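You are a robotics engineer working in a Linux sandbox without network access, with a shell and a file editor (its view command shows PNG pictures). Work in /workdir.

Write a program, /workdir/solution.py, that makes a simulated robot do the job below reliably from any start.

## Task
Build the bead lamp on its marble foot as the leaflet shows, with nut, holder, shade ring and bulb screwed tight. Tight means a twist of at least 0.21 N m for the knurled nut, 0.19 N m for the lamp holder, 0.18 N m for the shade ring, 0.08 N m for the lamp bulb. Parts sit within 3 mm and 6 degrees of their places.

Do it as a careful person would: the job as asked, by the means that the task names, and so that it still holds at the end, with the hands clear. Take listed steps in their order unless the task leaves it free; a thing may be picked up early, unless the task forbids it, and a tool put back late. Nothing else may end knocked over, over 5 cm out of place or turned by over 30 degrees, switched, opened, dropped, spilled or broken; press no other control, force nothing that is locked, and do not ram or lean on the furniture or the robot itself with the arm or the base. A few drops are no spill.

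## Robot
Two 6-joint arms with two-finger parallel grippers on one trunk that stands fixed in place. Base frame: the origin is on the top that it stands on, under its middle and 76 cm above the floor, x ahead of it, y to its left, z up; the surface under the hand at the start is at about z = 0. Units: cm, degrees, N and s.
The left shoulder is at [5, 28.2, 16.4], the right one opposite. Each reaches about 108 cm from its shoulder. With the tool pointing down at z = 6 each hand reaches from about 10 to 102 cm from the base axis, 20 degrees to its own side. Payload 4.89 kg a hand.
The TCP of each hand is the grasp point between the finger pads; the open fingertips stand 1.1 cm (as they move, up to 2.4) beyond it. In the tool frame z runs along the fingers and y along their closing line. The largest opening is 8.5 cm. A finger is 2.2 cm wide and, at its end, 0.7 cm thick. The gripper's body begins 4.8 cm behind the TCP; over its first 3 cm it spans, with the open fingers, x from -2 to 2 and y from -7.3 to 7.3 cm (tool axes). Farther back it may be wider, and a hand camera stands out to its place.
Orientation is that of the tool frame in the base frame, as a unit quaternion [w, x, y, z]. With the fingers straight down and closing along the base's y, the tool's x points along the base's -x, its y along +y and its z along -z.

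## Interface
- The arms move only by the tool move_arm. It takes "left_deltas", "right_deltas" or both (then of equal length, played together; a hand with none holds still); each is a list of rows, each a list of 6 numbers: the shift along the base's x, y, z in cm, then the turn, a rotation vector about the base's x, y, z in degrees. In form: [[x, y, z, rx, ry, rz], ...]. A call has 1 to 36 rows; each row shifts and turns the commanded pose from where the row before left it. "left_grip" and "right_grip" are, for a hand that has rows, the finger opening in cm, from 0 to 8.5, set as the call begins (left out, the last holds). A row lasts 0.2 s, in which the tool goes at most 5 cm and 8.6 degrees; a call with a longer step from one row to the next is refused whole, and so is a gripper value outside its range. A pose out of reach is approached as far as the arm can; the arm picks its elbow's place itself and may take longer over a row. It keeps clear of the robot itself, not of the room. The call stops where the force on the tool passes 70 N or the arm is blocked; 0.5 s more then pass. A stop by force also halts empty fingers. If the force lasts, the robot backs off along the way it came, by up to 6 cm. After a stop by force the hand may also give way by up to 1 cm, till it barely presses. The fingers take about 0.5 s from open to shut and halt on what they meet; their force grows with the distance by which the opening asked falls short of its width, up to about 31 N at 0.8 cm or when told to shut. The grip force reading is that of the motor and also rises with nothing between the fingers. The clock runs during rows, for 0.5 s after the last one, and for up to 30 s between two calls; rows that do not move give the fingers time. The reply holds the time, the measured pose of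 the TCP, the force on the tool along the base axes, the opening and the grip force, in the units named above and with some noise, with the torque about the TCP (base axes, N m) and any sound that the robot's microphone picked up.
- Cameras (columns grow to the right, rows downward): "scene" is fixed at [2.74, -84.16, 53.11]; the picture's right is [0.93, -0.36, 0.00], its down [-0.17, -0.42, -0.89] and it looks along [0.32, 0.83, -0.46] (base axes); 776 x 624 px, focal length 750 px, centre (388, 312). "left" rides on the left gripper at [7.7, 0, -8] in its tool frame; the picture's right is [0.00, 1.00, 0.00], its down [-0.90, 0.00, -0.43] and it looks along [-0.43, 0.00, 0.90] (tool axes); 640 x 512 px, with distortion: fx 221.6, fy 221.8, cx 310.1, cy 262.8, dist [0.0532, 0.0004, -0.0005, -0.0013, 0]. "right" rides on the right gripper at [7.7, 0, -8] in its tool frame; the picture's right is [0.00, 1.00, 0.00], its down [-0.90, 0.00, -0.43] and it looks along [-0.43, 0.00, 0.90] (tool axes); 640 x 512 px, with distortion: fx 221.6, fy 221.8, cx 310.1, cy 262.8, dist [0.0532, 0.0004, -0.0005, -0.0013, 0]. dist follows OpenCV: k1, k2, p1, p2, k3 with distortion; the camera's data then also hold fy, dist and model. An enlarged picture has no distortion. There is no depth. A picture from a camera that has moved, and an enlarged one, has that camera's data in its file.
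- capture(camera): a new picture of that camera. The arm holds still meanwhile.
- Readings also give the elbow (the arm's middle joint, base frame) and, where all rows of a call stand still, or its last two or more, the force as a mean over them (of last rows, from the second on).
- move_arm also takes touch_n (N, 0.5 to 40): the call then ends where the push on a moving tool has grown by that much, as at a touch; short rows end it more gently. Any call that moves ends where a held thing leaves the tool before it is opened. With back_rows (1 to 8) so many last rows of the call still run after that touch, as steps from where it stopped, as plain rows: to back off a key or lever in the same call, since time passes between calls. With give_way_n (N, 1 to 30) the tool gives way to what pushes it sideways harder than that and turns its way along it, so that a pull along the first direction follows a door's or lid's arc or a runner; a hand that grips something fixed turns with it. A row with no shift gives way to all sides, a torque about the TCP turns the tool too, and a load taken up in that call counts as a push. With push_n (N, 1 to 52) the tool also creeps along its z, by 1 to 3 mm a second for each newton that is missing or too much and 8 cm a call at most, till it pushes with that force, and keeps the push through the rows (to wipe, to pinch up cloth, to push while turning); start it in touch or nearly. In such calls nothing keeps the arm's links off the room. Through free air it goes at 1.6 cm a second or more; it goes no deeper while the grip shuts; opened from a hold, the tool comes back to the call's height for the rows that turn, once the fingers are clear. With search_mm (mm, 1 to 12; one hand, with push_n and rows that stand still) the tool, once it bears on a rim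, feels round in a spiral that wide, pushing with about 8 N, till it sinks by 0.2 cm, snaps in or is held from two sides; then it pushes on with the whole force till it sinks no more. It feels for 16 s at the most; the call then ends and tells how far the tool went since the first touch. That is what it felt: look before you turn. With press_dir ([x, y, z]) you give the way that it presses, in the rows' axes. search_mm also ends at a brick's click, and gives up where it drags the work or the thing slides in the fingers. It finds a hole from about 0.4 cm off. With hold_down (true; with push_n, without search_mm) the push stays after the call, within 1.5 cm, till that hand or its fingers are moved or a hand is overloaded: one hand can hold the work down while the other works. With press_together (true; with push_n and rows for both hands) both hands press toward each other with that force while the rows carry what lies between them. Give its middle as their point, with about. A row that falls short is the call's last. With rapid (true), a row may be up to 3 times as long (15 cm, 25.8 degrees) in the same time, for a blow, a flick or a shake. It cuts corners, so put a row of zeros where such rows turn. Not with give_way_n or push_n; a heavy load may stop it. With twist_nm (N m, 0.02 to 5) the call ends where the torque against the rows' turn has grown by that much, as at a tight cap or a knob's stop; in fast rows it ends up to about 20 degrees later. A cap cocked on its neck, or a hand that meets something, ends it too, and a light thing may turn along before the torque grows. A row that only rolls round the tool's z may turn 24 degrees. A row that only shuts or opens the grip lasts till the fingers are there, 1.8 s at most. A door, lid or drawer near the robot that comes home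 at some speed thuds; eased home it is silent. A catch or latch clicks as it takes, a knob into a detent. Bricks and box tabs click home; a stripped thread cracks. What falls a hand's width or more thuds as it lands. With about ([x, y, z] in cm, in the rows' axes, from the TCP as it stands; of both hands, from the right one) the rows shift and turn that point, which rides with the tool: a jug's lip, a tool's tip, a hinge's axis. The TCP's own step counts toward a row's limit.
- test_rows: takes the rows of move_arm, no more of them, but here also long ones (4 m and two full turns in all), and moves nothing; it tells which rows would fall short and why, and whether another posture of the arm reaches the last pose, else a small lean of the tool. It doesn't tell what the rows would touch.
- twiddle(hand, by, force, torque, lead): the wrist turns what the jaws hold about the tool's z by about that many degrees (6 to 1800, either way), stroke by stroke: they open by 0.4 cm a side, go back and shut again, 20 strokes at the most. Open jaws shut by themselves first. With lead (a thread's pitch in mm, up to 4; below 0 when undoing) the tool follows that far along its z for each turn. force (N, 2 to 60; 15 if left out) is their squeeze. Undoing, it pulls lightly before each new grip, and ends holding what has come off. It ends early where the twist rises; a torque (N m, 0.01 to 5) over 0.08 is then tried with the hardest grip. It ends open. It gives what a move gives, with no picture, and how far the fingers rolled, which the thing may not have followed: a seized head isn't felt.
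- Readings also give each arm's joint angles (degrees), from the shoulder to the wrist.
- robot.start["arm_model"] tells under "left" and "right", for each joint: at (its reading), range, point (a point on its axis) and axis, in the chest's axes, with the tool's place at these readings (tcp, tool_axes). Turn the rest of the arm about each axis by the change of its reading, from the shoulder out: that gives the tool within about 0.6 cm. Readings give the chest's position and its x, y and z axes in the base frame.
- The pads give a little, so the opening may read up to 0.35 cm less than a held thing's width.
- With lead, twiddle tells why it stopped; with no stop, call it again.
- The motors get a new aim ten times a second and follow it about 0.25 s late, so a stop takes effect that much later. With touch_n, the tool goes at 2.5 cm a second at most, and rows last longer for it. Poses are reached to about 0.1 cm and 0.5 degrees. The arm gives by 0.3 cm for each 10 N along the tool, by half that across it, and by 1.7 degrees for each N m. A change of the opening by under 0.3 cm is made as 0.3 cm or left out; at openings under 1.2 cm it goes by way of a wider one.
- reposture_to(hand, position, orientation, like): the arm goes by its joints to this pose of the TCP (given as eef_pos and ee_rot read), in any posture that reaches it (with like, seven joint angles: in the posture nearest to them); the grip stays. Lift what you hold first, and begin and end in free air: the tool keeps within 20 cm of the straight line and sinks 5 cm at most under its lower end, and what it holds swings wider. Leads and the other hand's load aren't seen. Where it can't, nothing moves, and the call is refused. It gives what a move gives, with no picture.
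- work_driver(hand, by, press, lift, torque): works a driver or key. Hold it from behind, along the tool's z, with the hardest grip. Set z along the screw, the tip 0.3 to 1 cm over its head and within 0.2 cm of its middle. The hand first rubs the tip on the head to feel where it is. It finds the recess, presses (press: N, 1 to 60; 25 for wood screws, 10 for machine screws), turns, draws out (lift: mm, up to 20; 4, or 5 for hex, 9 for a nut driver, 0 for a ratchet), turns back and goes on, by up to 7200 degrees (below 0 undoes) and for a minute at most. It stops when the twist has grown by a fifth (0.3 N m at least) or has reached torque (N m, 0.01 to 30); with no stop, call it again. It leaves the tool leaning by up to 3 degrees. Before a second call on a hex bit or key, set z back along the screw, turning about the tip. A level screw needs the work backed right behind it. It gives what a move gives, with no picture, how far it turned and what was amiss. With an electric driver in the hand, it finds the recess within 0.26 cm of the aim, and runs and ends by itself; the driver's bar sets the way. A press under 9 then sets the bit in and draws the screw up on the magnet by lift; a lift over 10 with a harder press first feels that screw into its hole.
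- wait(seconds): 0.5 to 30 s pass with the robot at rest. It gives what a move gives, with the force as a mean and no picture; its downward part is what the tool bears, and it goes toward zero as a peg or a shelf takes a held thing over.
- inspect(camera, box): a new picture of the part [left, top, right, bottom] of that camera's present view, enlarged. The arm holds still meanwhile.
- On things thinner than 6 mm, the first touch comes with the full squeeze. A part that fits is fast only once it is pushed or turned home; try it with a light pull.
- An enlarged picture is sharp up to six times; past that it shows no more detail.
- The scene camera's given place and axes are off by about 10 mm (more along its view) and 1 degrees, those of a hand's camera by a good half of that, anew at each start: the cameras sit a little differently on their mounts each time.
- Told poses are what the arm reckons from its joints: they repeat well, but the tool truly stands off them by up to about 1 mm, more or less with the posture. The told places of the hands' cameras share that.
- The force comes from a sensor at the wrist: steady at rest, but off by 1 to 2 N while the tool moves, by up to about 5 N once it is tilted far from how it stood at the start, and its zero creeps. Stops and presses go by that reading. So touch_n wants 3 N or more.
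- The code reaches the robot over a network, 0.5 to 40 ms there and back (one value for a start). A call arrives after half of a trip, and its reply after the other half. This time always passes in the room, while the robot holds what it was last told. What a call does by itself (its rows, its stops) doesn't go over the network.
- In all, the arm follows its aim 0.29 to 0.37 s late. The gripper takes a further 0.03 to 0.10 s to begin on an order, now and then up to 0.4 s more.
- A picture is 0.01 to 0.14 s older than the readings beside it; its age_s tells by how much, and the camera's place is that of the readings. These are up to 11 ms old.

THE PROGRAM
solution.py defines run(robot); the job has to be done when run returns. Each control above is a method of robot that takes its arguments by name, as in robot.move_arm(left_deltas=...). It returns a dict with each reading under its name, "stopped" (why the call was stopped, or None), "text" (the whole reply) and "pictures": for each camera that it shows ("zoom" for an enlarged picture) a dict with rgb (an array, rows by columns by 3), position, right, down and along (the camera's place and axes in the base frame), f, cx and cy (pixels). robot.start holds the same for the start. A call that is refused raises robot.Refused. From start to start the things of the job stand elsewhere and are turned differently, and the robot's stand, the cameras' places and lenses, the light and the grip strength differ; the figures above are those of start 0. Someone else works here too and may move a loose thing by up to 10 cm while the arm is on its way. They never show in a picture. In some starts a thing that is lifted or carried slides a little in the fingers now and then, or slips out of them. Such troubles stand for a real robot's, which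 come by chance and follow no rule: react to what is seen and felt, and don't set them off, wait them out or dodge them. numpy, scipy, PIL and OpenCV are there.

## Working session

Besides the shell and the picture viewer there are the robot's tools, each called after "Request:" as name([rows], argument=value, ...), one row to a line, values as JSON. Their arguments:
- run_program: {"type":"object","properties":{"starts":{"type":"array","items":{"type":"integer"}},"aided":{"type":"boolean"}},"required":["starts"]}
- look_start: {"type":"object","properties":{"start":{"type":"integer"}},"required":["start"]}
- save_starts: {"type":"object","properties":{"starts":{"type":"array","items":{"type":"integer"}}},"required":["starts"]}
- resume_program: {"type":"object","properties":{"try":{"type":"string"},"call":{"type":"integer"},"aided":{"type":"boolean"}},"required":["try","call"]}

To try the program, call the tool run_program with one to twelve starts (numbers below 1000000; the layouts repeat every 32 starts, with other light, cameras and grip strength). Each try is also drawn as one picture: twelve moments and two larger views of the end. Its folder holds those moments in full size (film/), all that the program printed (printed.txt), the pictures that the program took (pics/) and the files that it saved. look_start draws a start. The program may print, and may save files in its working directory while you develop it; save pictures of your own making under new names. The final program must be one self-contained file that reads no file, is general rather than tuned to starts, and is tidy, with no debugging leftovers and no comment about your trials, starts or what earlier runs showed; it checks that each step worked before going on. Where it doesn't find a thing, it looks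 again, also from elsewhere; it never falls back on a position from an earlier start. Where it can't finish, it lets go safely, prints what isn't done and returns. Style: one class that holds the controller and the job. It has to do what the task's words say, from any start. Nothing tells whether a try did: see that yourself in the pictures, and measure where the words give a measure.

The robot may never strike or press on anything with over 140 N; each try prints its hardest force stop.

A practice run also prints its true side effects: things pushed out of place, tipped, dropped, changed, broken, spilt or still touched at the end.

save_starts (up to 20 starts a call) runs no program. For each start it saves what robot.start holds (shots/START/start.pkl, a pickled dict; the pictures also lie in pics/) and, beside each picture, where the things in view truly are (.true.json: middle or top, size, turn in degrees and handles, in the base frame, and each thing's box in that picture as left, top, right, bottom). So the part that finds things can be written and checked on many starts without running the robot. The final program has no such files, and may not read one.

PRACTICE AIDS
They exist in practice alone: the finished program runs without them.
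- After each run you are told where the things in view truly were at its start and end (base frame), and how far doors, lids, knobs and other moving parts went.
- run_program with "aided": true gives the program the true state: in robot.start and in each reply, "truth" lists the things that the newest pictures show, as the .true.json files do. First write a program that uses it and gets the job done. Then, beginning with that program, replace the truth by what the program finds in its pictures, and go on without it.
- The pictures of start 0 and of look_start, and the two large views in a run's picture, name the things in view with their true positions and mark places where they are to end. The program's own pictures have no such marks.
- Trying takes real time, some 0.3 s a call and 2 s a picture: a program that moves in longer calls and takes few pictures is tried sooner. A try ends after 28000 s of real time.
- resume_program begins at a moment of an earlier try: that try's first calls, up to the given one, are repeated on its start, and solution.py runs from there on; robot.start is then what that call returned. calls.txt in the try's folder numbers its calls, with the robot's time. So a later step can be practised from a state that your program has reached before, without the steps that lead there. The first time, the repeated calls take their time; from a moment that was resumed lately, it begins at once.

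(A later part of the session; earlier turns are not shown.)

```bash
cd /workdir/dev; cat p3_job.py
```

```text
# ---------------------------------------------------------------- the hand

def pose(place, axes):
    return Record(place=np.array(place, float), axes=axes)


def shifted(start, offset):
    return pose(start.place + offset, start.axes)


def carried(hand, held):
    """A part that is given in the tool's frame, in the base frame."""
    return part(held.name, hand.place + hand.axes @ held.centre, hand.axes @ held.axis, held.score)


def in_tool(hand, thing):
    """A part that is given in the base frame, in the tool's frame."""
    return part(thing.name, (thing.centre - hand.place) @ hand.axes, thing.axis @ hand.axes, thing.score)


def spin_between(start, end):
    return np.degrees(Rotation.from_matrix(end.axes @ start.axes.T).as_rotvec())


def blend(start, end, share):
    spin = Rotation.from_rotvec(np.radians(spin_between(start, end)) * share).as_matrix()
    return pose(start.place + share * (end.place - start.place), spin @ start.axes)


def rows_between(start, end, step, swivel=8.0):
    shift, spin = end.place - start.place, spin_between(start, end)
    count = int(max(np.linalg.norm(shift) / step, np.linalg.norm(spin) / swivel)) + 1
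    return [(np.r_[shift, spin] / count).tolist()] * count


def hand_points(opening):
    """Points on the fingers, links, wrist and camera of a hand, in the tool's frame."""
    half, tip = opening / 2, fingertip(opening)
    points = [(x, side * (half + out), tip - back) for x in (-1.1, 0, 1.1) for side in (1, -1)
              for back in (0, 1, 2, 3.5) for out in (0, 0.75 + 0.35 * back)]
    knuckle = 5.2 + opening / 4
    points += [(x, y * span, z) for x in (-2, 2) for y in (-1, -0.6, 0.6, 1)
               for z, span in ((-3, half + 2.8), (-5, knuckle), (-8, knuckle))]
    points += [radius * level(azimuth) + z * UP for azimuth in range(0, 360, 24)
               for z, radius in ((-6, 3.9), (-8, 5.0), (-13, 5.0), (-19, 5.0), (-23, 6.5))]
    points += [(8.3, 0, -9.3) + 3.2 * unit((x, y, z)) for x in (-1, 0, 1) for y in (-1, 0, 1) for z in (-1, 0, 1)]
    return np.array(points, float)


def righting_slant(axis):
    """For a part's axis in the tool's frame: the slant of the hand that sets it down upright, and the tilt left."""
    tilt = np.degrees(np.arctan2(axis[0], -axis[2]))
    slant = np.clip(tilt, -30, 50) if abs(tilt) > 35 else 0
    return slant, abs(tilt - slant)


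def columns(thing):
    """Upright cylinders (x, y, radius, top) that together enclose the thing."""
    if thing.name == 'foot':
        return [(*thing.centre[:2], 5.5, MARBLE), (*thing.centre[:2], 1.2, thing.shape.height)]
    if thing.name == 'bulb':
        return [(*ball[:2], radius, ball[2] + radius) for along, radius in ((1.2, 1.6), (-0.5, 1.1), (-2, 0.9))
                for ball in [thing.centre + along * thing.axis]]
    radius = thing.shape.radius + 0.4 * thing.shape.height * np.hypot(*thing.axis[:2])
    return [(*thing.centre[:2], radius, thing.centre[2] + depth_below(thing.shape, -thing.axis))]


# ---------------------------------------------------------------- the job

def step(name, guide, mouth, seat, thread=None, twist=0.0):
    """One step of the leaflet. The part goes onto the guide; the heights are those of the part's underside:
    where it meets the guide, where it ends and where its thread takes. twist is what counts as tight."""
    return Record(name=name, guide=guide, mouth=mouth, seat=seat, thread=thread, twist=twist)


LEAFLET = [
    step('collar', 'rod tip', 13.1, 1.8),
    step('oak bead', 'rod tip', 13.1, 2.9),
    step('spacer', 'rod tip', 13.1, 5.5),
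    step('teal bead', 'rod tip', 13.1, 6.4),
    step('spacer', 'rod tip', 13.1, 8.6),
    step('red bead', 'rod tip', 13.1, 9.5),
    step('nut', 'rod tip', 13.1, 11.2, thread=12.1, twist=0.21),
    step('holder', 'rod tip', 13.1, 12.5, thread=12.9, twist=0.19),
    step('dish', 'holder', 15.7, 13.7),
    step('ring', 'holder', 15.7, 13.9, thread=14.45, twist=0.18),
    step('bulb', 'holder', 15.7, 13.8, thread=14.62, twist=0.08),
    step('shade', 'dish', 14.9, 13.9),
    step('lid', 'shade', 21.3, 20.55),
]
OTHER = {'right': 'left', 'left': 'right'}
SIDE = {'right': -1, 'left': 1}
READY_JOINTS = [0, 0, 0, 90, 90, 90, 0]
PARKED_JOINTS = [60, -27, 0, 62, 35, 90, 60]
SURVEYS = [[(37, -24), (37, 0), (37, 22)],
           [(42, -32), (32, -14), (42, -2), (32, 12), (42, 26)],
           [(33, -30), (28, -16), (44, -16), (26, 0), (44, 12), (28, 18), (35, 30)]]
STILL = [[0.0] * 6]
SEEN = 0.4
HANDOVER = pose((38, -16, 29), downward(-50))


class LampBuilder:
    """Finds the parts with the hand cameras and puts them on the foot in the leaflet's order."""

    def __init__(self, robot):
        self.robot = robot
        self.reading = robot.start
        self.aim = {hand: self.measured(hand) for hand in SIDE}
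        self.mount_error = {}
        self.hand = 'left'
        self.parked = set()
        self.table_tone = {}
        self.overheads = []
        self.loose = []
        self.mistaken = []
        self.failed_grasps = []
        self.lamp = []
        self.held = None
        self.held_width = 0.0
        self.offered = False
        self.steadying = None
        self.to_do = list(LEAFLET)

    # ------------------------------------------------------------ the whole job

    def run(self):
        try:
            self.persist(self.prepare)
            while self.to_do:
                task = self.to_do[0]
                self.persist(self.put_on, task)
                if task.twist:
                    self.persist(self.screw_tight, task)
                self.to_do.pop(0)
                print(f'{task.name}: done')
        except (RuntimeError, self.robot.Refused) as trouble:
            print(f'Stopped: {trouble}. Not done: {", ".join(task.name for task in self.to_do)}.')
        self.withdraw()

    def persist(self, action, *arguments):
        """Does an action; after a setback it takes stock and tries again."""
        for remaining in range(6, -1, -1):
            try:
                return action(*arguments)
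            except (RuntimeError, self.robot.Refused) as trouble:
                if not remaining:
                    raise
                print(f'Setback: {trouble}')
                self.take_stock()

    def take_stock(self):
        """Finds out what is still held, and lifts the hands out of harm's way."""
        self.act('wait', seconds=1.0)
        self.aim = {hand: self.measured(hand) for hand in SIDE}
        if not (self.held and self.gripping()):
            self.release()
        place = self.aim[self.hand].place
        if self.hand not in self.parked and place[2] < self.safe_height():
            at_lamp = self.lamp and apart(place, self.lamp[0].centre) < 6
            above = pose(at_height(place, self.safe_height() if at_lamp else place[2] + 6), self.aim[self.hand].axes)
            if self.move(above, step=0.3, touch_n=6) and at_lamp and self.measured().place[2] < place[2] + 1:
                self.release()
                self.move(above, step=1.0, touch_n=12)
        self.free_foot()

    def withdraw(self):
        """Puts down what is still held, and takes both hands clear."""
        for action in (self.take_stock, lambda: self.held and self.set_down(), lambda: self.park(self.hand)):
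            try:
                action()
            except (RuntimeError, self.robot.Refused) as trouble:
                print(f'While withdrawing: {trouble}')

    def prepare(self):
        """Calibrates both hand cameras, and finds the foot and the parts."""
        if not self.parked:
            for hand in SIDE:
                self.go(pose(at_height(self.aim[hand].place, 36), downward(0)), self.ready(hand), hand=hand)
            self.park(OTHER[self.hand])
        if not self.lamp:
            self.find_lamp()
        self.work_with('left')
        self.work_with('right')
        self.find_lamp()
        self.survey()

    # ------------------------------------------------------------ moving

    def act(self, control, **arguments):
        self.reading = getattr(self.robot, control)(**arguments)
        return self.reading['stopped']

    def measured(self, hand=None):
        hand = hand or self.hand
        w, x, y, z = self.reading[f'{hand}_ee_rot']
        return Record(place=np.array(self.reading[f'{hand}_eef_pos'], float),
                      axes=Rotation.from_quat([x, y, z, w]).as_matrix(), opening=self.reading[f'{hand}_opening'])

    def move(self, *poses, hand=None, step=4.0, grip=None, rest=1, **options):
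        """Takes a hand through the poses; gives the reason if it doesn't arrive."""
        hand = hand or self.hand
        rows, goal = [], self.aim[hand]
        for following in poses:
            rows += rows_between(goal, following, step) + STILL * rest
            goal = following
        if grip is not None:
            options[f'{hand}_grip'] = float(np.clip(grip, 0, 8.5))
        stopped = None
        while rows and not stopped:
            stopped = self.act('move_arm', **{f'{hand}_deltas': rows[:36]}, **options)
            rows = rows[36:]
        now = self.measured(hand)
        if not stopped and (np.linalg.norm(now.place - goal.place) > 0.7
                            or np.linalg.norm(spin_between(now, goal)) > 3):
            stopped = 'the hand fell short'
        self.aim[hand] = now if stopped else blend(goal, now, 0.4)
        return stopped

    def go(self, *poses, **options):
        stopped = self.move(*poses, **options)
        if stopped:
            raise RuntimeError(stopped)

    def settle(self, goal):
        """Goes to a nearby pose and takes out what error is left."""
        for _ in range(3):
            self.go(goal, step=2.0)
            if apart(self.measured().place, goal.place) < 0.06:
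                break

    def set_fingers(self, opening, hand=None):
        hand = hand or self.hand
        self.move(self.aim[hand], hand=hand, grip=opening, rest=4)

    def gripping(self):
        return (self.reading[f'{self.hand}_finger_force'] > 8
                and -0.45 < self.measured().opening - self.held_width < 0.3 and self.measured().opening > 0.15)

    def reposture(self, hand, goal, joints):
        x, y, z, w = Rotation.from_matrix(goal.axes).as_quat().tolist()
        stopped = self.act('reposture_to', hand=hand, position=goal.place.tolist(), orientation=[w, x, y, z],
                           like=joints)
        self.aim[hand] = self.measured(hand)
        if stopped:
            raise RuntimeError(stopped)

    def ready(self, hand):
        return pose((38, 28 * SIDE[hand], 34), downward(0))

    def park(self, hand):
        """Folds an arm up and back, which leaves the whole table to the other one."""
        if hand in self.parked:
            return
        if hand == self.hand:
            self.travel(self.ready(hand))
        model = self.robot.start['arm_model'][hand]
        goal = pose(model['tcp'], np.array(model['tool_axes']).T)
        for now, point, axis, wanted in list(zip(model['at'], model['point'], model['axis'], PARKED_JOINTS))[::-1]:
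            joint = turn(axis, wanted - now)
            goal = pose(point + joint @ (goal.place - point), joint @ goal.axes)
        self.reposture(hand, shifted(goal, self.reading['chest position']), PARKED_JOINTS)
        self.parked.add(hand)

    def unpark(self, hand):
        if hand in self.parked:
            self.parked.remove(hand)
            self.reposture(hand, self.ready(hand), READY_JOINTS)

    def work_with(self, hand):
        if hand != self.hand:
            self.park(self.hand)
            self.hand = hand
        self.unpark(hand)
        if hand not in self.mount_error:
            self.calibrate()

    def clearance(self, poses, opening, ignore=None):
        """For each pose, the room between the hand with its load and the things known to stand about."""
        points = hand_points(opening)
        if self.held:
            points = np.r_[points, surface(self.held, self.held.shape.radius / 2.5)]
        solids = [column for thing in self.loose + self.lamp if thing is not ignore for column in columns(thing)]
        x, y, radius, top = np.array(solids + [(0, 0, 1e3, -1)]).T[:, :, None]
        placed = [(at.place + points @ at.axes.T).T for at in poses]
        return np.array([np.maximum(np.hypot(px - x, py - y) - radius, pz - top).min() for px, py, pz in placed])

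    def safe_height(self):
        """The height of the TCP at which the hand and its load pass over everything."""
        hanging = self.held.centre[2] + self.held.shape.height / 2 if self.held else 0
        tops = [top for thing in self.lamp for *_, top in columns(thing)]
        return max(tops, default=SHAPES['foot'].height) + max(hanging, 2.4) + 2.5

    def reachable(self, poses):
        start, rows = self.aim[self.hand], []
        for following in poses:
            rows += rows_between(start, following, 30, 60)
            start = following
        return 'every row is in reach' in self.robot.test_rows(**{f'{self.hand}_deltas': rows})['text']

    def halfway(self, start, end):
        """The pose halfway, turned the way round that keeps the wrist off its stop."""
        middle = 30 * -SIDE[self.hand]
        yaws = [(np.degrees(np.arctan2(-at.axes[0, 1], at.axes[1, 1])) - middle + 180) % 360 for at in (start, end)]
        turned_half = turn(UP, (yaws[1] - yaws[0]) / 2)
        return blend(pose(start.place, turned_half @ start.axes), pose(end.place, turned_half.T @ end.axes), 0.5)

    def route(self, goal, *beyond, ignore=None):
        """Poses that lead to the goal clear of everything, and from which those beyond are in reach; or None."""
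        start, opening = self.aim[self.hand], self.measured().opening
        ends = self.clearance([start, goal], opening, ignore)
        lowest = max(start.place[2], goal.place[2])
        heights = [0] + [z for z in (lowest, lowest + 3, self.safe_height(), self.safe_height() + 4) if z >= lowest]
        inward = goal.place + 9 * unit(at_height((33, 0) - goal.place[:2], 0))
        outward = start.place + 9 * unit(at_height((33, 0) - start.place[:2], 0))
        for leave, arrive in product((start.place, outward), (goal.place, inward)):
            for z in heights:
                first = pose(at_height(leave, max(z, start.place[2])), start.axes)
                last = pose(at_height(arrive, max(z, goal.place[2])), goal.axes)
                way = [start, first, self.halfway(first, last), last, goal]
                legs = [(a, b, len(rows_between(a, b, 1.5, 10))) for a, b in zip(way, way[1:])]
                passed = [blend(a, b, (k + 1) / n) for a, b, n in legs for k in range(n)]
                strayed = np.array([[apart(at.place, end.place) + np.linalg.norm(spin_between(at, end)) / 10
                                     for end in (start, goal)] for at in passed])
                room = np.minimum((ends - 0.1 + 0.15 * strayed).min(axis=1), 1.8)
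                if (self.clearance(passed, opening, ignore) >= room).all() and self.reachable(way[1:] + list(beyond)):
< truncated lines 328-661 >
...         goals.append(goal)
        goal = next((goal for goal in sorted(goals, key=lambda goal: goal.cost)
                     if self.route(shifted(goal, 4 * UP), goal, shifted(goal, 8 * UP))), None)
        if not goal:
            raise RuntimeError(f'there is no way to put the {name} down')
        self.travel(shifted(goal, 4 * UP))
        self.move(shifted(goal, -0.1 * UP), step=0.4, touch_n=4)
        load = carried(self.measured(), self.held)
        self.release()
        self.act('wait', seconds=2.0)
        self.go(shifted(self.aim[self.hand], 8 * UP), step=2.0)
        resting = load if lies(load) else part(name, at_height(load.centre, load.shape.height / 2))
        self.loose.append(part(name, resting.centre, resting.axis, 1.0))

    def release(self):
        self.set_fingers(self.measured().opening + 1.55)
        self.held = None

    # ------------------------------------------------------------ assembling

    def guide_of(self, task):
        if task.guide == 'rod tip':
            return part('rod tip', at_height(self.lamp[0].centre, 12.0))
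        return next(thing for thing in self.lamp if thing.name == task.guide)

    def sighting_pose(self, task, axes):
        """A pose over the lamp from which the camera sees the guide past the held part."""
        guide, shape = self.guide_of(task), self.held.shape
        hanging = self.held.centre[2] + shape.height / 2
        z = self.safe_height() + 1
        reach = (7.7 - max(shape.radius, 1.3)) * (8 + z - task.mouth) / (8 + hanging)
        aside = max(8.3 + max(guide.shape.radius, 1.8) - reach, 0)
        return pose(at_height(guide.centre, z) - axes @ (aside, self.held.centre[1], 0), axes)

    def sight_guide(self, task):
        """Measures where the guide stands; tells whether it was seen."""
        guide = self.guide_of(task)
        marker = self.lamp[-1] if task.guide == 'rod tip' else guide
        view = self.look((guide.centre + marker.centre) / 2,
                         marker.shape.radius + 1.5 + 0.25 * (guide.centre[2] - marker.centre[2]))
        others = [thing for thing in self.lamp if thing is not marker] + [carried(view.hand, self.held)]
        found = self.spot(marker, view, others)
        if found.score < 0.75 * SEEN:
            return False
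        self.centre_lamp(found.centre)
        if marker is not guide:
            others = self.lamp[1:] + others[-1:]
            tip = refine(self.guide_of(task), [view], (0.2, 0.15, 0.1, 0.06, 0.06), others, (1, 1, 0, 0))
            if tip.score > 0.5 * SEEN and apart(tip.centre, found.centre) < 0.3:
                self.centre_lamp(tip.centre)
        return True

    def sight_load(self, suspect=False):
        """How the held part sits in the fingers now, in the tool's frame."""
        expected = carried(self.measured(), self.held)
        view = self.look(expected.centre, np.hypot(expected.shape.radius, expected.shape.height / 2) + 1)
        if not self.gripping():
            raise RuntimeError(f'the {expected.name} has slipped out')
        return in_tool(view.hand, held_fit(expected, view, self.lamp, suspect))

    def check_hold(self, suspect=False):
        """Measures how the part sits in the fingers; tells whether it sits square enough to be fitted."""
        before, seen = self.held, self.sight_load(suspect)
        if seen.score < 0.75 * SEEN:
            return False
        self.held = seen
        leeway = 4 if seen.name == 'bulb' else 2 if seen.shape.radius > 3 else 1
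        return (angle(seen.axis, -UP) < 4 * leeway and abs(seen.centre[0]) < 0.35 * leeway
                and abs(seen.centre[2] - before.centre[2]) < 0.4 * leeway)

    def over_guide(self, axes, underside, nudge=(0, 0)):
        """The pose that holds the part upright on the lamp's axis, with its underside at this height."""
        axes = swing(axes @ self.held.axis, UP) @ axes
        bottom = axes @ (self.held.centre - self.held.axis * self.held.shape.height / 2)
        return pose(at_height(self.lamp[0].centre[:2] + nudge, underside) - bottom, axes)

    def underside(self):
        return carried(self.measured(), self.held).centre[2] - self.held.shape.height / 2

    def put_on(self, task):
        """Leaves a part in its place on the lamp, or started on its thread."""
        axes = downward(90 if task.twist else 0)
        if not (self.offered and not self.held and self.in_place(task, task.thread or task.seat, self.lamp)):
            self.offered = False
            self.fetch(task, axes)
            if task.twist:
                self.steady_foot()
            self.offered = True
            self.enter(task, axes)
            self.release()
            if not task.twist and not self.in_place(task, task.seat, self.lamp):
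                raise RuntimeError(f'the {task.name} is not in its place')
        self.offered = False
        self.lamp.append(part(task.name, at_height(self.lamp[0].centre, task.seat + SHAPES[task.name].height / 2)))

    def fetch(self, task, axes):
        """Brings a part over the lamp, square in the fingers; what has to be screwed, in the right hand."""
        for _ in range(6):
            if not self.held:
                self.pick_up(task)
            if task.name == 'bulb' and self.hand == 'left' and self.held.axis[0] < -0.9 and self.held_width < 2:
                self.hand_over()
            if (angle(self.held.axis, -UP) < (16 if task.name == 'bulb' else 4)
                    and not (task.twist and self.hand == 'left')):
                self.travel(self.sighting_pose(task, axes))
                if self.check_hold():
                    if self.sight_guide(task):
                        return
                    self.set_down()
                    self.find_lamp()
                    continue
            self.set_down()
        raise RuntimeError(f'the {task.name} could not be lined up with the lamp')

    def enter(self, task, axes):
        """Lowers the held part onto its guide, feeling round for the way in if it lands on the rim."""
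        nudges = [np.zeros(2)] * 2 + [0.16 * level(azimuth)[:2] for azimuth in (0, 180, 90, 270)]
        for attempt, nudge in enumerate(nudges):
            if attempt or task.twist:
                self.go(pose(at_height(self.aim[self.hand].place, self.safe_height() + 1), axes), step=2.0)
                self.go(self.sighting_pose(task, axes))
                if not (self.check_hold(suspect=attempt > 0) and self.sight_guide(task)):
                    raise RuntimeError(f'the {task.name} and the lamp could not be lined up')
            self.go(pose(at_height(self.over_guide(axes, 0).place, self.aim[self.hand].place[2]), axes), step=2.0)
            self.settle(self.over_guide(axes, task.mouth + 0.6, nudge))
            if self.start_thread(task, axes, nudge) if task.twist else self.slip_on(task, axes, nudge):
                return
            lifted = shifted(self.aim[self.hand], (task.mouth + 0.6 - self.underside()) * UP)
            self.go(lifted, step=0.3, touch_n=8)
            self.go(self.halfway(lifted, pose(lifted.place, axes)), pose(lifted.place, axes))
        self.take_stock()
        self.set_down()
        raise RuntimeError(f'the {task.name} would not go on')

    def feel_down(self, axes, underside, nudge, step, force):
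        """Lowers the held part until it meets something or is down at this height; gives where it is then."""
        self.move(self.over_guide(axes, underside, nudge), step=step, touch_n=force)
        if not self.gripping():
            raise RuntimeError(f'the {self.held.name} has slipped out')
        return self.underside()

    def slip_on(self, task, axes, nudge):
        """Takes a part without a thread as far down its guide as the hand can go; tells whether it went on."""
        if task.guide == 'rod tip':
            if self.feel_down(axes, task.mouth - 0.9, nudge, 0.12, 5) > task.mouth - 0.35:
                return False
            lowest = max(task.seat + 0.05, task.mouth - 4.4 - self.measured().place[2] + self.underside())
            return self.feel_down(axes, lowest, nudge, 0.35, 8) < task.mouth - 0.8
        reached = self.feel_down(axes, task.seat - 0.1, nudge, 0.1, 4)
        if task.seat + 0.3 < reached < task.mouth - 0.35:
            reached = self.feel_down(axes, task.seat, nudge, 0.1, 7)
        seen = self.sight_load()
        if seen.score > SEEN and angle(seen.axis, self.held.axis) > 6:
            self.held = seen
            raise RuntimeError(f'the {task.name} has caught on the rim')
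        return reached < task.seat + 0.3

    def in_place(self, task, underside, beneath):
        """Backs off and checks by eye that a part sits upright at this height on the lamp's axis."""
        thing = part(task.name, at_height(self.lamp[0].centre, underside + SHAPES[task.name].height / 2))
        z = max(self.safe_height(), underside + thing.shape.height + 5) + 2
        self.go(pose(at_height(self.aim[self.hand].place, z), self.aim[self.hand].axes), step=2.5)
        views = []
        for offset in ((-2, 0, 0), (2, 8 * SIDE[self.hand], 0), (-6, 4 * SIDE[self.hand], 0)):
            self.travel(pose(at_height(thing.centre, z) + offset, downward(0)))
            views.append(self.look(thing.centre, np.hypot(thing.shape.radius, thing.shape.height / 2) + 1.5))
            found = self.spot(thing, views[-1], beneath, 1.0)
            free = refine(found, views, (0.2, 0.1, 0.1, 0.06), beneath)
            if (len(views) > 1 and found.score > 0.75 * SEEN and apart(found.centre, thing.centre) < 0.8
                    and angle(free.axis, UP) < (12 if task.name == 'bulb' else 5)
                    and abs(free.centre[2] - thing.centre[2]) < 0.3):
                self.centre_lamp(found.centre)
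                return True
        return False

    # ------------------------------------------------------------ screwing

    def steady_foot(self):
        """Presses the marble down with the shut left hand, so that the foot neither tips nor turns along."""
        if self.steadying:
            return
        out = level(75)
        along, beneath = unit(-out - UP), unit(out - UP)
        axes = np.c_[np.cross(beneath, along), beneath, along]
        touch = pose(at_height(self.lamp[0].centre, MARBLE) + 4.4 * out - 2.38 * along - 0.7 * beneath, axes)
        self.unpark('left')
        self.steadying = [shifted(touch, 2.5 * UP + out), shifted(touch, 13 * out + 18 * UP), self.ready('left')]
        self.go(*self.steadying[1::-1], shifted(touch, 0.5 * UP), hand='left', grip=0)
        stopped = self.act('move_arm', left_deltas=STILL * 8, push_n=30, press_dir=[0, 0, -1], hold_down=True)
        self.aim['left'] = self.measured('left')
        if stopped or abs(self.aim['left'].place[2] - touch.place[2]) > 0.9:
            raise RuntimeError('the left hand did not land on the marble')

    def free_foot(self):
        if self.steadying:
            way, self.steadying = self.steadying, None
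            self.aim['left'] = self.measured('left')
            self.move(*[at for at in way if at.place[2] > self.aim['left'].place[2]], hand='left', step=3.0)
            self.park('left')

    def lifting_force(self):
        self.act('wait', seconds=0.5)
        return self.reading[f'{self.hand}_ft_force'][2]

    def twist(self):
        """The twist against tightening, as the mean of a few readings."""
        readings = []
        for _ in range(3):
            self.act('wait', seconds=0.5)
            readings.append(self.reading[f'{self.hand}_moment'][2])
        return float(np.mean(readings))

    def start_thread(self, task, axes, nudge):
        """Sets the part on its thread and turns it in by half a turn; tells whether it then resists a light pull."""
        weightless = self.lifting_force()
        reached = self.feel_down(axes, task.thread - 0.4, nudge, 0.12, 5)
        if task.thread + 0.3 < reached < task.mouth:
            reached = self.feel_down(axes, task.thread - 0.4, nudge, 0.1, 8)
        if reached > task.thread + 0.3:
            return False
        offset = carried(self.measured(), self.held).centre - self.measured().place
        self.act('move_arm', right_deltas=[[0, 0, 0, 0, 0, -8.0]] * 25, push_n=4, press_dir=[0, 0, -1],
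                 about=offset.tolist())
        self.aim['right'] = pushing = self.measured()
        for pull in (0.25, 0.4, 0.55):
            self.move(shifted(pushing, pull * UP), step=0.1)
            if self.lifting_force() < weightless - 2.5:
                self.move(shifted(pushing, 0.05 * UP), step=0.2)
                return True
        return False

    def screw_tight(self, task):
        """Runs the part down its thread, proves the twist at the wrist and checks the result by eye."""
        shape = SHAPES[task.name]
        height = task.seat + shape.tips + fingertip(shape.grip)
        if apart(self.aim['right'].place, self.lamp[0].centre) > 1:
            self.travel(pose(at_height(self.lamp[0].centre, self.safe_height()), downward(0)), grip=shape.grip + 1.5)
        self.steady_foot()
        margin = 0.2 * task.twist + 0.025
        for attempt in range(9):
            yaw = np.degrees(np.arctan2(-self.aim['right'].axes[0, 1], self.aim['right'].axes[1, 1]))
            self.move(pose(at_height(self.lamp[0].centre, height + 0.1), downward(yaw)), step=0.4, touch_n=6)
            stopped = self.act('twiddle', hand='right', by=900, force=15, lead=0.5, torque=1.3 * task.twist)
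            self.aim['right'] = self.measured()
            if stopped or attempt > 2:
                if self.proves_tight(task, task.twist + margin):
                    break
                margin *= 0.6
        else:
            raise RuntimeError(f'the {task.name} does not come tight')
        seated = self.in_place(task, task.seat, self.lamp[:-1])
        self.free_foot()
        if not seated:
            raise RuntimeError(f'the {task.name} is not seated')

    def proves_tight(self, task, wanted):
        """Grips the part hard and turns on in small steps; tells whether it comes to bear the wanted twist at rest."""
        roll = self.reading['right_joint angles'][-1]
        if roll > 60:
            self.go(pose(self.aim['right'].place, turn(UP, roll - 30) @ self.aim['right'].axes))
        slack = self.twist()
        self.set_fingers(0)
        borne, rows = [0.0], 1
        while borne[-1] < wanted and len(borne) < (32 if max(borne) > task.twist / 2 else 12):
            yielding = len(borne) > 3 and borne[-1] < borne[-2] + 0.06
            rows = min(3 * rows, round(40 * task.twist)) if yielding else 1
            self.act('move_arm', right_deltas=[[0, 0, 0, 0, 0, -0.4]] * rows)
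            borne.append(self.twist() - slack)
        self.aim['right'] = self.measured()
        self.set_fingers(SHAPES[task.name].grip + 1.2)
        print(f'{task.name}: bears a twist of {max(borne):.2f} N m')
        return borne[-1] >= wanted


def run(robot):
    LampBuilder(robot).run()
```

```bash
cd /workdir/dev; sed -n 326,665p p3_job.py
```

```text
                room = np.minimum((ends - 0.1 + 0.15 * strayed).min(axis=1), 1.8)
                if (self.clearance(passed, opening, ignore) >= room).all() and self.reachable(way[1:] + list(beyond)):
                    return [b for a, b in zip(way, way[1:]) if b is goal or len(rows_between(a, b, 0.05, 0.5)) > 1]
        return None

    def travel(self, goal, **options):
        way = self.route(goal)
        if not way:
            raise RuntimeError('there is no clear way for the hand')
        self.go(*way, step=3.0 if self.held else 4.5, **options)

    # ------------------------------------------------------------ looking

    def view_of(self, picture):
        view = Record(tone=tones(picture['rgb']), blurred={}, eye=np.array(picture['position'], float),
                      axes=np.array([picture['right'], picture['down'], picture['along']], float), f=picture['f'],
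                      middle=np.array([picture['cx'], picture['cy']]) - 0.5, hand=self.measured(),
                      table=self.table_tone.get(self.hand))
        return remounted(view, self.mount_error.get(self.hand, np.zeros(6)))

    def zoom(self, box):
        return self.view_of(self.robot.inspect(camera=self.hand, box=[float(v) for v in box])['pictures']['zoom'])

    def look(self, centre, size):
        """An enlarged picture of what lies within size of a point."""
        wide, now = self.view_of(self.robot.start['pictures'][self.hand]), self.measured()
        w, x, y, z = self.robot.start[f'{self.hand}_ee_rot']
        as_at_start = (self.robot.start[f'{self.hand}_eef_pos']
                       + Rotation.from_quat([x, y, z, w]).apply((centre - now.place) @ now.axes))
        distance = max((as_at_start - wide.eye) @ wide.axes[2], 1)
        half = min(size / distance * wide.f, 190) * np.array([1.25, 1])
        middle = np.clip(project(wide, as_at_start), half, wide.tone.shape[1::-1] - half)
        return self.zoom([*(middle - half), *(middle + half)])

    def calibrate(self):
        """Finds how the working hand's camera sits on its mount, from six views of the marble."""
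        foot = at_height(self.lamp[0].centre, self.safe_height() + 2)
        side = SIDE[self.hand]
        for lift in (0, 2):
            views = []
            for offset, axes in (((0, 0, 0), downward(90 * side)), ((0, 0, 0), downward(0)),
                                 ((0, 0, 0), downward(-120 * side)), ((6, 8 * side, 0), downward(0)),
                                 ((-3, 0, 0), turn(Y, -20) @ downward(0)),
                                 ((0, -8 * side, 2), turn(X, 20 * side) @ downward(0))):
                way = self.route(pose(foot + offset + lift * UP, axes))
                if way:
                    self.go(*way, grip=8.5)
                    views.append(self.look(at_height(foot, 3), 8))
            error, misfit = mounting_error(views, foot)
            if misfit < 0.04:
                self.mount_error[self.hand] = self.mount_error.get(self.hand, 0) + error
                return
        raise RuntimeError('the camera could not be calibrated on the marble')

    def overview(self, places):
        """Looks down on the table from these places."""
        views = []
        for x, y in sorted(places, key=lambda place: place[1], reverse=self.aim[self.hand].place[1] > 0):
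            way = self.route(pose((x, y, 34), downward(0)))
            if way:
                self.go(*way, step=4.5)
                views.append(self.zoom([150, 30, 470, 286]))
        if not views:
            raise RuntimeError('the hand cannot get over the table')
        tone = np.median(np.concatenate([view.tone[::8, ::8].reshape(-1, 3) for view in views]), axis=0)
        for view in views:
            view.table = self.table_tone.setdefault(self.hand, tone)
        self.overheads = [overhead(view, (4, view.eye[1] - 30), (56, view.eye[1] + 30), 1.5) for view in views]
        return views

    def find_lamp(self):
        """Finds the bare foot or, later on, the topmost part on it."""
        for places in SURVEYS:
            views = self.overview(places)
            if len(self.lamp) > 1:
                found = [self.spot(self.lamp[-1], view, (), 11) for view in views]
            else:
                found = candidates('foot', self.overheads)
            best = max(found, key=lambda t: t.score, default=None)
            if best and best.score > (0.6 if best.name == 'foot' else 1) * SEEN:
                self.lamp = self.lamp or [part('foot', at_height(best.centre, best.shape.height / 2))]
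                self.centre_lamp(best.centre)
                return
        raise RuntimeError('the lamp is not to be seen')

    def centre_lamp(self, place):
        for thing in self.lamp:
            thing.centre[:2] = place[:2]

    def survey(self, wanted=None):
        """Brings the list of loose parts up to date; looks from more places while a needed one is in doubt."""
        names = [task.name for task in LEAFLET[len(self.lamp) - 1:]]
        pool = [part(thing.name, thing.centre, thing.axis, min(thing.score, SEEN)) for thing in self.loose]
        for places in SURVEYS:
            views = self.overview(places)
            for thing in self.loose:
                again = refine(thing, views, (0.3, 0.2, 0.15), self.lamp, (1, 1, 0.3, 0.5))
                pool.append(part(thing.name, thing.centre, thing.axis, again.score))
            missing = self.assign(pool, names)
            pool += [thing for name in missing for thing in candidates(name, self.overheads, self.lamp, name == wanted)]
            missing = self.assign(pool, names)
            if not missing or wanted and wanted not in missing:
                break
        if any(thing.name == 'bulb' and lies(thing) for thing in self.loose):
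            self.assign(pool + candidates('bulb stand', self.overheads, self.lamp), names + ['bulb stand'])
        if wanted and not any(thing.name == wanted for thing in self.loose):
            raise RuntimeError(f'the {wanted} is not to be seen')

    def assign(self, pool, names):
        """Takes the likeliest finds for the loose parts, one to a place; gives the names that stay in doubt."""
        def merit(thing):
            far_out = max(apart(thing.centre, self.lamp[0].centre) - 36, 0)
            refuted = sum(other.name == thing.name and apart(thing.centre, other.centre) < 1 for other in self.mistaken)
            return thing.score - min(0.02 * far_out, 0.15) - 0.08 * refuted

        self.loose, open_names = [], list(names)
        for thing in sorted(pool, key=lambda thing: 0.1 * (lies(thing) and thing.name != 'bulb') - merit(thing)):
            taken = any(apart(thing.centre, other.centre) < max(thing.shape.radius, other.shape.radius)
                        for other in self.loose + self.lamp[:1])
            if thing.name in open_names and merit(thing) > 0.75 * SEEN and not taken:
                open_names.remove(thing.name)
                self.loose.append(thing)
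        return {*open_names, *(thing.name for thing in self.loose if thing.score <= SEEN)}

    def spot(self, guess, view, others, reach=2.0):
        """Where a part that is upright and at a known height stands in a view."""
        def best_of(starts):
            return max((refine(start, [view], (0.25, 0.15, 0.1, 0.06, 0.06), others, (1, 1, 0, 0)) for start in starts),
                       key=lambda t: t.score)

        size = guess.shape.radius + guess.shape.height / 2 + reach + 2
        top = overhead(view, guess.centre - size, guess.centre + size, guess.centre[2])
        near = best_of([guess, slide(top, guess, reach, others)])
        return best_of([near] + [part(near.name, near.centre + 0.25 * level(90 * k)) for k in range(4)])

    # ------------------------------------------------------------ picking up and putting down

    def holds(self, thing):
        """Where the fingertips may go on a part. The dish is taken by its rim, a lying bulb by its base."""
        def hold(tips, width, yaw, slant, drawback):
            return Record(tips=tips, width=width, axes=downward(yaw) @ turn(Y, slant), drawback=drawback)

        shape, lean = thing.shape, np.hypot(*thing.axis[:2])
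        underside = thing.centre - thing.axis * shape.height / 2
        floor = thing.centre[2] - depth_below(shape, thing.axis)
        yaws = np.arange(-120, 181, 15) * -SIDE[self.hand]
        slants = (0, 22, -22) if apart(thing.centre, self.lamp[0].centre) < 12 else (0,)
        if not lies(thing):
            z = underside[2] + thing.axis[2] * shape.tips + 0.5 * lean
            tips = at_height(underside + thing.axis * (shape.tips + shape.height) / 2,
                             max(z, BOARD + 0.12) if lean else z)
            return [hold(tips + rim * level(yaw + 90), shape.grip, yaw, slant, abs(yaw) / 300 + abs(slant) / 10)
                    for yaw, slant, rim in product(yaws, slants, (4.0, -4.0) if thing.name == 'dish' else (0.0,))]
        heading = np.degrees(np.arctan2(thing.axis[1], thing.axis[0]))
        if thing.name == 'bulb':
            return [hold(at_height(underside + along * thing.axis, floor + 0.25), width, heading + about, slant,
                         drawback + abs(slant) / 10) for slant in slants
                    for along, width, about, drawback in ((0.5, 1.35, 0, 0), (0.5, 1.35, 180, 9),
                                                          (4.0, shape.grip, 0, 14), (4.0, shape.grip, 180, 14))]
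        waist = thing.centre + {'holder': -0.9, 'shade': 1.5}.get(thing.name, 0) * thing.axis
        holds = [hold(waist, 2 * shape.radius, yaw, slant, abs(slant) / 30) for slant in (50, 35, 0, -15, -30)
                 for yaw in ((heading, heading + 180) if lean > 0.5 else yaws)]
        for each in holds:
            tips = waist + 0.5 * each.axes[:, 2] - 1.1 * abs(each.axes[2, 0]) * UP
            each.tips = at_height(tips, max(tips[2], floor + 0.25))
            each.drawback += righting_slant(thing.axis @ each.axes)[1] / 10
        return holds

    def awkwardness(self, at, room):
        """A cost for a pose that leaves the hand little room, or takes it out among the things behind the work."""
        outermost = max(at.place[0] + at.axes[0] @ point for point in ((9, 0, -9), (0, 0, -20)))
        return 3 * max(1.2 - room, 0) + 0.3 * max(outermost - 42, 0)

    def grasps(self, thing, view=None):
        """Ways to take a part from above, the best first. A close view shows where a board is in the fingers' way."""
        options = []
        for hold, spare in product(self.holds(thing), (1.6, 0.9)):
            axes, opening = hold.axes, min(hold.width + spare, 8.5)
            tips = hold.tips + 1.1 * abs(axes[2, 0]) * UP
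            below_board = view and hold.tips[2] < BOARD + 0.1
            for sidestep in (0, 0.6, -0.6) if below_board and not lies(thing) else (0,):
                grasp = pose(tips + axes @ (sidestep, 0, -fingertip(hold.width)), axes)
                room = self.clearance([grasp], opening, thing)[0]
                cost = (hold.drawback + self.awkwardness(grasp, room) + (1.6 - spare) + abs(sidestep)
                        + 12 * abs(axes[:, 1] @ thing.axis) + 0.02 * apart(grasp.place, (33, 0)))
                for failed in self.failed_grasps:
                    askew = np.linalg.norm(np.cross(axes[:, 1], failed.axes[:, 1]))
                    cost += max(1.5 - apart(grasp.place, failed.place) - 2 * askew, 0)
                if below_board:
                    fingers = hand_points(opening + 0.6)[:48] * [1.3, 1, 0] @ axes.T * [1, 1, 0]
                    brightness = (sample(view, at_height(grasp.place, BOARD) + fingers[None], 3)[0] - view.table)[:, 1]
                    cost -= 5 * float(np.sort(brightness)[:8].mean())
                if room > -0.2:
                    options.append(Record(**vars(grasp), width=hold.width, opening=opening, cost=cost))
        return sorted(options, key=lambda option: option.cost)

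    def first_in_reach(self, grasps, tolerance=2.5):
        """The best of these grasps that the working hand can get to, or None."""
        for grasp in grasps[:24]:
            if grasp.cost < grasps[0].cost + tolerance and self.route(shifted(grasp, -8 * grasp.axes[:, 2]), grasp):
                return grasp
        return None

    def examine(self, thing, grasp):
        """Looks at a part from beside and from over its grasp; gives its true pose, or None if it isn't there."""
        over, views = shifted(grasp, -8 * grasp.axes[:, 2]), []
        size = np.hypot(thing.shape.radius, thing.shape.height / 2) + 1.5
        asides = [shifted(over, over.axes @ offset) for offset in ((0, 9, -2), (0, -9, -2), (-9, 0, -2), (-9, 0, -8))]
        for aside in sorted(asides[:3], key=lambda at: apart(at.place, self.aim[self.hand].place)) + asides[3:]:
            way = self.clearance([aside], 8.5)[0] > 1.5 and self.route(aside, over)
            if way:
                self.go(*way, step=4.5, grip=grasp.opening)
                views.append(self.look(thing.centre, size))
                break
        self.travel(over, grip=grasp.opening)
        views.append(self.look(thing.centre, size))
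        found = closest_fit(thing, views, self.lamp)
        self.loose = [other for other in self.loose if other is not thing]
        if found.score < 0.75 * SEEN or not plausible(found):
            self.mistaken.append(thing)
            return None, views[-1]
        self.loose.append(found)
        return found, views[-1]

    def pick_up(self, task):
        """Finds a part and takes it, if possible with the hand that has to go on with it."""
        name = task.name
        for _ in range(4):
            if not any(thing.name == name and thing.score > SEEN for thing in self.loose):
                self.survey(name)
            guess = max((thing for thing in self.loose if thing.name == name), key=lambda t: t.score)
            first = 'left' if name == 'bulb' and lies(guess) else 'right' if task.twist else self.hand
            for hand, tolerance in ((first, 2.5), (OTHER[first], 2.5), (OTHER[first], 20), (first, 20)):
                self.work_with(hand)
                planned = self.first_in_reach(self.grasps(guess), tolerance)
                if planned:
                    break
            else:
                self.loose = [other for other in self.loose if other is not guess]
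                self.mistaken.append(guess)
                raise RuntimeError(f'neither hand can get to the {name}')
            thing, view = self.examine(guess, planned)
            if not thing or thing.score <= SEEN < guess.score:
                print(f'The {name} is not where it was.')
                continue
            options = self.grasps(thing, view)
            for option in options:
                option.cost += np.linalg.norm(spin_between(option, planned)) / 200
            grasp = self.first_in_reach(sorted(options, key=lambda option: option.cost), 20)
            if grasp and self.lift(thing, grasp):
                return
            if thing.score <= SEEN:
                self.mistaken.append(thing)
        raise RuntimeError(f'the {name} could not be picked up')

    def lift(self, thing, grasp):
        """Takes hold of a part and lifts it; tells whether it came along."""
        self.travel(shifted(grasp, 8 * UP), grip=grasp.opening)
        if self.close_on(thing, grasp):
            self.move(shifted(self.aim[self.hand], 3 * UP), step=1.0)
        if self.held and self.gripping():
            self.loose = [other for other in self.loose if other is not thing]
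            return True
        self.held = None
        self.failed_grasps.append(grasp)
        self.set_fingers(grasp.opening)
        self.go(shifted(grasp, 8 * UP))
        return False

    def close_on(self, thing, grasp):
        """Lowers the open fingers round a part and shuts them; tells whether they have it."""
        over_it = thing.centre[2] + depth_below(thing.shape, -thing.axis) + 3.2
        self.settle(pose(at_height(grasp.place, over_it), grasp.axes))
        if self.move(grasp, step=0.45, touch_n=6) and self.measured().place[2] > grasp.place[2] + 0.2:
            return False
        self.set_fingers(grasp.width - 0.6 if thing.name == 'shade' else 0)
        self.held, self.held_width = in_tool(self.measured(), thing), grasp.width
        if thing.name != 'dish':
            self.held.centre[1] = 0
        if not self.gripping():
            self.held = None
        return bool(self.held)

    def hand_over(self):
        """The left hand, which has the bulb by its base, turns it upright for the right hand to take by the globe."""
        in_left, base_width, shape = self.held, self.held_width, self.held.shape
        tilted = swing(HANDOVER.axes @ (in_left.axis * [1, 0, 1]), UP) @ HANDOVER.axes
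        offer = pose(HANDOVER.place - tilted @ in_left.centre, tilted)
        approach = [self.ready('left'), shifted(offer, -8 * tilted[:, 2])]
        grasp = shifted(HANDOVER, (shape.tips - shape.height / 2 + fingertip(shape.grip)) * UP)
        self.travel(approach[0])
        self.unpark('right')
        self.go(shifted(grasp, 10 * UP), hand='right', grip=shape.grip + 2.4)
        try:
            self.go(approach[1], offer, step=3.0)
            self.hand, self.held = 'right', None
            bulb = self.spot(part('bulb', HANDOVER.place), self.look(HANDOVER.place, 4.5), (), 1.0)
            bulb = bulb if bulb.score > 0.5 * SEEN else part('bulb', HANDOVER.place)
            if not self.close_on(bulb, Record(**vars(shifted(grasp, bulb.centre - HANDOVER.place)), width=shape.grip)):
                raise RuntimeError('the right hand did not get the bulb')
            self.set_fingers(base_width + 1.2, 'left')
        finally:
            if self.hand == 'right' and not self.held:
                self.set_fingers(shape.grip + 2.4)
                self.move(shifted(grasp, 10 * UP))
                self.hand, self.held, self.held_width = 'left', in_left, base_width
            self.move(*approach[::-1], hand='left', step=3.0)
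            self.park(OTHER[self.hand])

    def free_spot(self):
        """A bare place on the table beside the foot, in reach of both hands."""
        def cost(place):
            busy = 0.0
            for top in self.overheads:
                column, row = np.round(project(top, at_height(place, top.z))).astype(int)
                window = np.s_[max(row - 40, 0):max(row + 40, 0), max(column - 40, 0):max(column + 40, 0)]
                if top.valid[window].sum() > 3000:
                    busy = max(busy, float((top.maps.max(axis=0)[window] > 110).mean()))
            room = min([apart(place, thing.centre) - thing.shape.radius for thing in self.loose + self.lamp])
            return 60 * busy + max(9 - room, 0) + 0.1 * apart(place, self.lamp[0].centre + (3, 14, 0))

        return min((at_height(self.lamp[0].centre + (dx, dy, 0), 0) for dx in range(-3, 10, 3)
                    for dy in range(11, 24, 3)), key=cost)

    def set_down(self):
        """Puts the held part on a bare place, where it comes to lie flat and can be taken anew."""
        name, place, goals = self.held.name, self.free_spot(), []
        slant = 0 if name == 'bulb' else righting_slant(self.held.axis)[0]
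        usual = -160 if name == 'bulb' and self.held.axis[0] > 0.7 else 0
        for yaw, share in product(range(-180, 180, 20), (1, 0.7) if slant else (1,)):
            axes = downward(usual + yaw) @ turn(Y, share * slant)
            load = carried(pose((0, 0, 0), axes), self.held)
            goal = pose(place + depth_below(load.shape, load.axis) * UP - load.centre, axes)
            room = self.clearance([goal], self.held_width + 1.6)[0]
            goal.cost = self.awkwardness(goal, room) + abs(yaw) / 100 - 10 * share
            goals.append(goal)
        goal = next((goal for goal in sorted(goals, key=lambda goal: goal.cost)
                     if self.route(shifted(goal, 4 * UP), goal, shifted(goal, 8 * UP))), None)
        if not goal:
            raise RuntimeError(f'there is no way to put the {name} down')
```

```bash
cd /workdir/dev; cat p1_geometry.py
```

```text
"""Builds the bead lamp on its marble foot. Units are cm, degrees, N and N m, in the base frame."""
from itertools import product
from types import SimpleNamespace as Record

import cv2
import numpy as np
from numpy.lib.stride_tricks import sliding_window_view
from scipy.optimize import least_squares
from scipy.spatial.transform import Rotation

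X, Y, UP = np.eye(3)
BOARD = 0.8
MARBLE = 1.8


# ---------------------------------------------------------------- geometry

def unit(v):
    v = np.asarray(v, float)
    return v / (np.linalg.norm(v, axis=-1, keepdims=True) + 1e-12)


def level(azimuth):
    """The level unit vector at this azimuth."""
    return np.array([np.cos(np.radians(azimuth)), np.sin(np.radians(azimuth)), 0.0])


def turn(axis, degrees):
    return Rotation.from_rotvec(unit(axis) * np.radians(degrees)).as_matrix()


def angle(a, b):
    return float(np.degrees(np.arccos(np.clip(unit(a) @ unit(b), -1, 1))))


def swing(a, b):
    """The smallest rotation that takes direction a to direction b."""
    normal = np.cross(a, b)
    return turn(normal if np.linalg.norm(normal) > 1e-9 else np.cross(a, [0.6, 0.8, 0.0]), angle(a, b))


def downward(yaw):
    """Tool axes with the fingers straight down; at yaw 0 the camera is on the robot's side."""
    return turn(UP, yaw) @ np.diag([-1.0, 1.0, -1.0])


def apart(a, b):
    """Distance between two places, seen from above."""
    return float(np.hypot(a[0] - b[0], a[1] - b[1]))


def at_height(place, z):
    return np.array([place[0], place[1], z], float)


# ---------------------------------------------------------------- the parts

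def turned(profile, colour, grip=0.0, tips=0.15):
    """A turned part, from its half section as (radius, height) corners, counter-clockwise.

    grip is its width between the fingers, tips the height of the fingertips over its underside.
    """
    corners = np.array(profile, float)
    radius, height = corners.max(axis=0)
    corners[:, 1] -= height / 2
    sides = np.roll(corners, -1, axis=0) - corners
    normals = unit(sides[:, ::-1] * [1, -1])
    before = np.roll(normals, 1, axis=0)
    solid = np.zeros((int(height * 50) + 4, int(radius * 50) + 3), np.uint8)
    cv2.fillPoly(solid, [np.round((corners + [0, height / 2 + 0.02]) * 800).astype(np.int32)], 1, shift=4)
    return Record(corners=corners, sides=sides, normals=normals, rounded=unit(normals + before),
                  sharp=(normals * before).sum(axis=1) < 0.87, radius=radius, height=height,
                  solid=solid > 0, colour=colour, grip=grip or 2 * radius, tips=tips)


def bead(diameter, height, colour):
    """A bead with flat ends, a rounded flank and a chamfered bore."""
    flat = diameter / 4
    arc = np.radians(np.linspace(-90, 90, 15))
    flank = np.c_[flat + flat * np.cos(arc), height / 2 * (1 + np.sin(arc))]
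    bore = [(0.65, height), (0.55, height - 0.12), (0.55, 0.12), (0.65, 0)]
    return turned([*flank, *bore], colour)


def pear():
    """The bulb: a screw base, a tapering neck and a round globe."""
    arc = np.radians(np.linspace(-30, 90, 11))
    globe = np.c_[1.6 * np.cos(arc), 4.0 + 1.6 * np.sin(arc)].round(3)
    base = [(0, 0), (0.25, 0), (0.64, 0.35), (0.68, 1.65), (0.78, 1.9), (0.95, 2.45)]
    return turned(base + [*globe], 'white', tips=2.5)


SHAPES = {
    'foot': turned([(0, 0), (5.5, 0), (5.5, 1.5), (5.45, 1.66), (5.33, 1.77), (5.2, 1.8), (0.5, 1.8), (0.5, 13.0),
                    (0.4, 13.1), (0, 13.1)], 'white'),
    'rod tip': turned([(0, 0), (0.5, 0), (0.5, 2.1), (0.4, 2.2), (0, 2.2)], 'brass'),
    'collar': turned([(0.55, 0), (2.1, 0), (2.1, 0.8), (1.3, 1.02), (0.55, 1.1)], 'brass'),
    'oak bead': bead(5.6, 2.6, 'wood'),
    'spacer': turned([(0.55, 0), (1.195, 0), (1.195, 0.9), (0.64, 0.9), (0.55, 0.78)], 'steel'),
    'teal bead': bead(4.4, 2.2, 'teal'),
    'red bead': bead(3.5, 1.7, 'red'),
    'nut': turned([(0.52, 0), (1.45, 0), (1.45, 1.0), (0.6, 1.0), (0.52, 0.9)], 'brass', tips=0.3),
    'holder': turned([(0, 0), (1.8, 0), (1.8, 1.2), (1.38, 1.2), (1.38, 3.08), (1.27, 3.2), (0.87, 3.2),
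                      (0.76, 3.08), (0.76, 1.8), (0, 1.8)], 'black', grip=2.75, tips=1.75),
    'dish': turned([(1.45, 0), (4.15, 0), (4.15, 1.2), (3.92, 1.2), (3.83, 1.1), (3.83, 0.5), (3.6, 0.25),
                    (1.45, 0.25)], 'brass', grip=0.35, tips=0.5),
    'ring': turned([(1.43, 0), (2.0, 0), (2.0, 1.6), (1.52, 1.6), (1.43, 1.5)], 'white', tips=0.6),
    'bulb': pear(),
    'shade': turned([(3.45, 0), (3.76, 0), (3.76, 7.4), (3.45, 7.4)], 'opal', tips=4.2),
    'lid': turned([(0, 0), (3.35, 0), (3.35, 0.6), (4.1, 0.6), (4.1, 1.05), (3.98, 1.2), (0.76, 1.2), (0.76, 2.58),
                   (0.66, 2.7), (0, 2.7)], 'wood', grip=1.56, tips=1.45),
    'bulb stand': turned([(0.8, 0), (1.25, 0), (1.25, 1.6), (0.8, 1.6)], 'board'),
}


def part(name, centre, axis=UP, score=0.0):
    return Record(name=name, shape=SHAPES[name], centre=np.array(centre, float), axis=unit(axis), score=score)


def lies(thing):
    return thing.axis[2] < (0.7 if thing.name == 'bulb' else 0.5)


def inside(thing, points):
    """Which of the points lie in the thing's material."""
    offset = points - thing.centre
    along = offset @ thing.axis
    radial = np.sqrt(np.maximum((offset * offset).sum(axis=-1) - along * along, 0))
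    solid = thing.shape.solid
    rows = np.clip(np.round((along + thing.shape.height / 2) * 50 + 1), 0, solid.shape[0] - 1).astype(int)
    return solid[rows, np.minimum(np.round(radial * 50), solid.shape[1] - 1).astype(int)]


def depth_below(shape, axis):
    """How far the shape's lowest point lies below its centre."""
    return float((shape.corners[:, 0] * np.hypot(axis[0], axis[1]) - shape.corners[:, 1] * axis[2]).max())


def fingertip(opening):
    """How far the fingertips stand beyond the TCP."""
    return float(np.interp(opening, [0, 1.3, 2.5, 4, 5.5, 7, 8.5], [2.38, 2.43, 2.39, 2.23, 2.0, 1.61, 1.08]))


def in_fingers(hand, points):
    """Which of the points lie in the fingers of a hand, given as place, axes and opening."""
    x, y, z = np.moveaxis((points - hand.place) @ hand.axes, -1, 0)
    behind = fingertip(hand.opening) - z
    out = np.abs(y) - hand.opening / 2
    return (behind > -0.1) & (np.abs(x) < 1.25) & (out > -0.08) & (out < 0.9 + 0.4 * behind)
```

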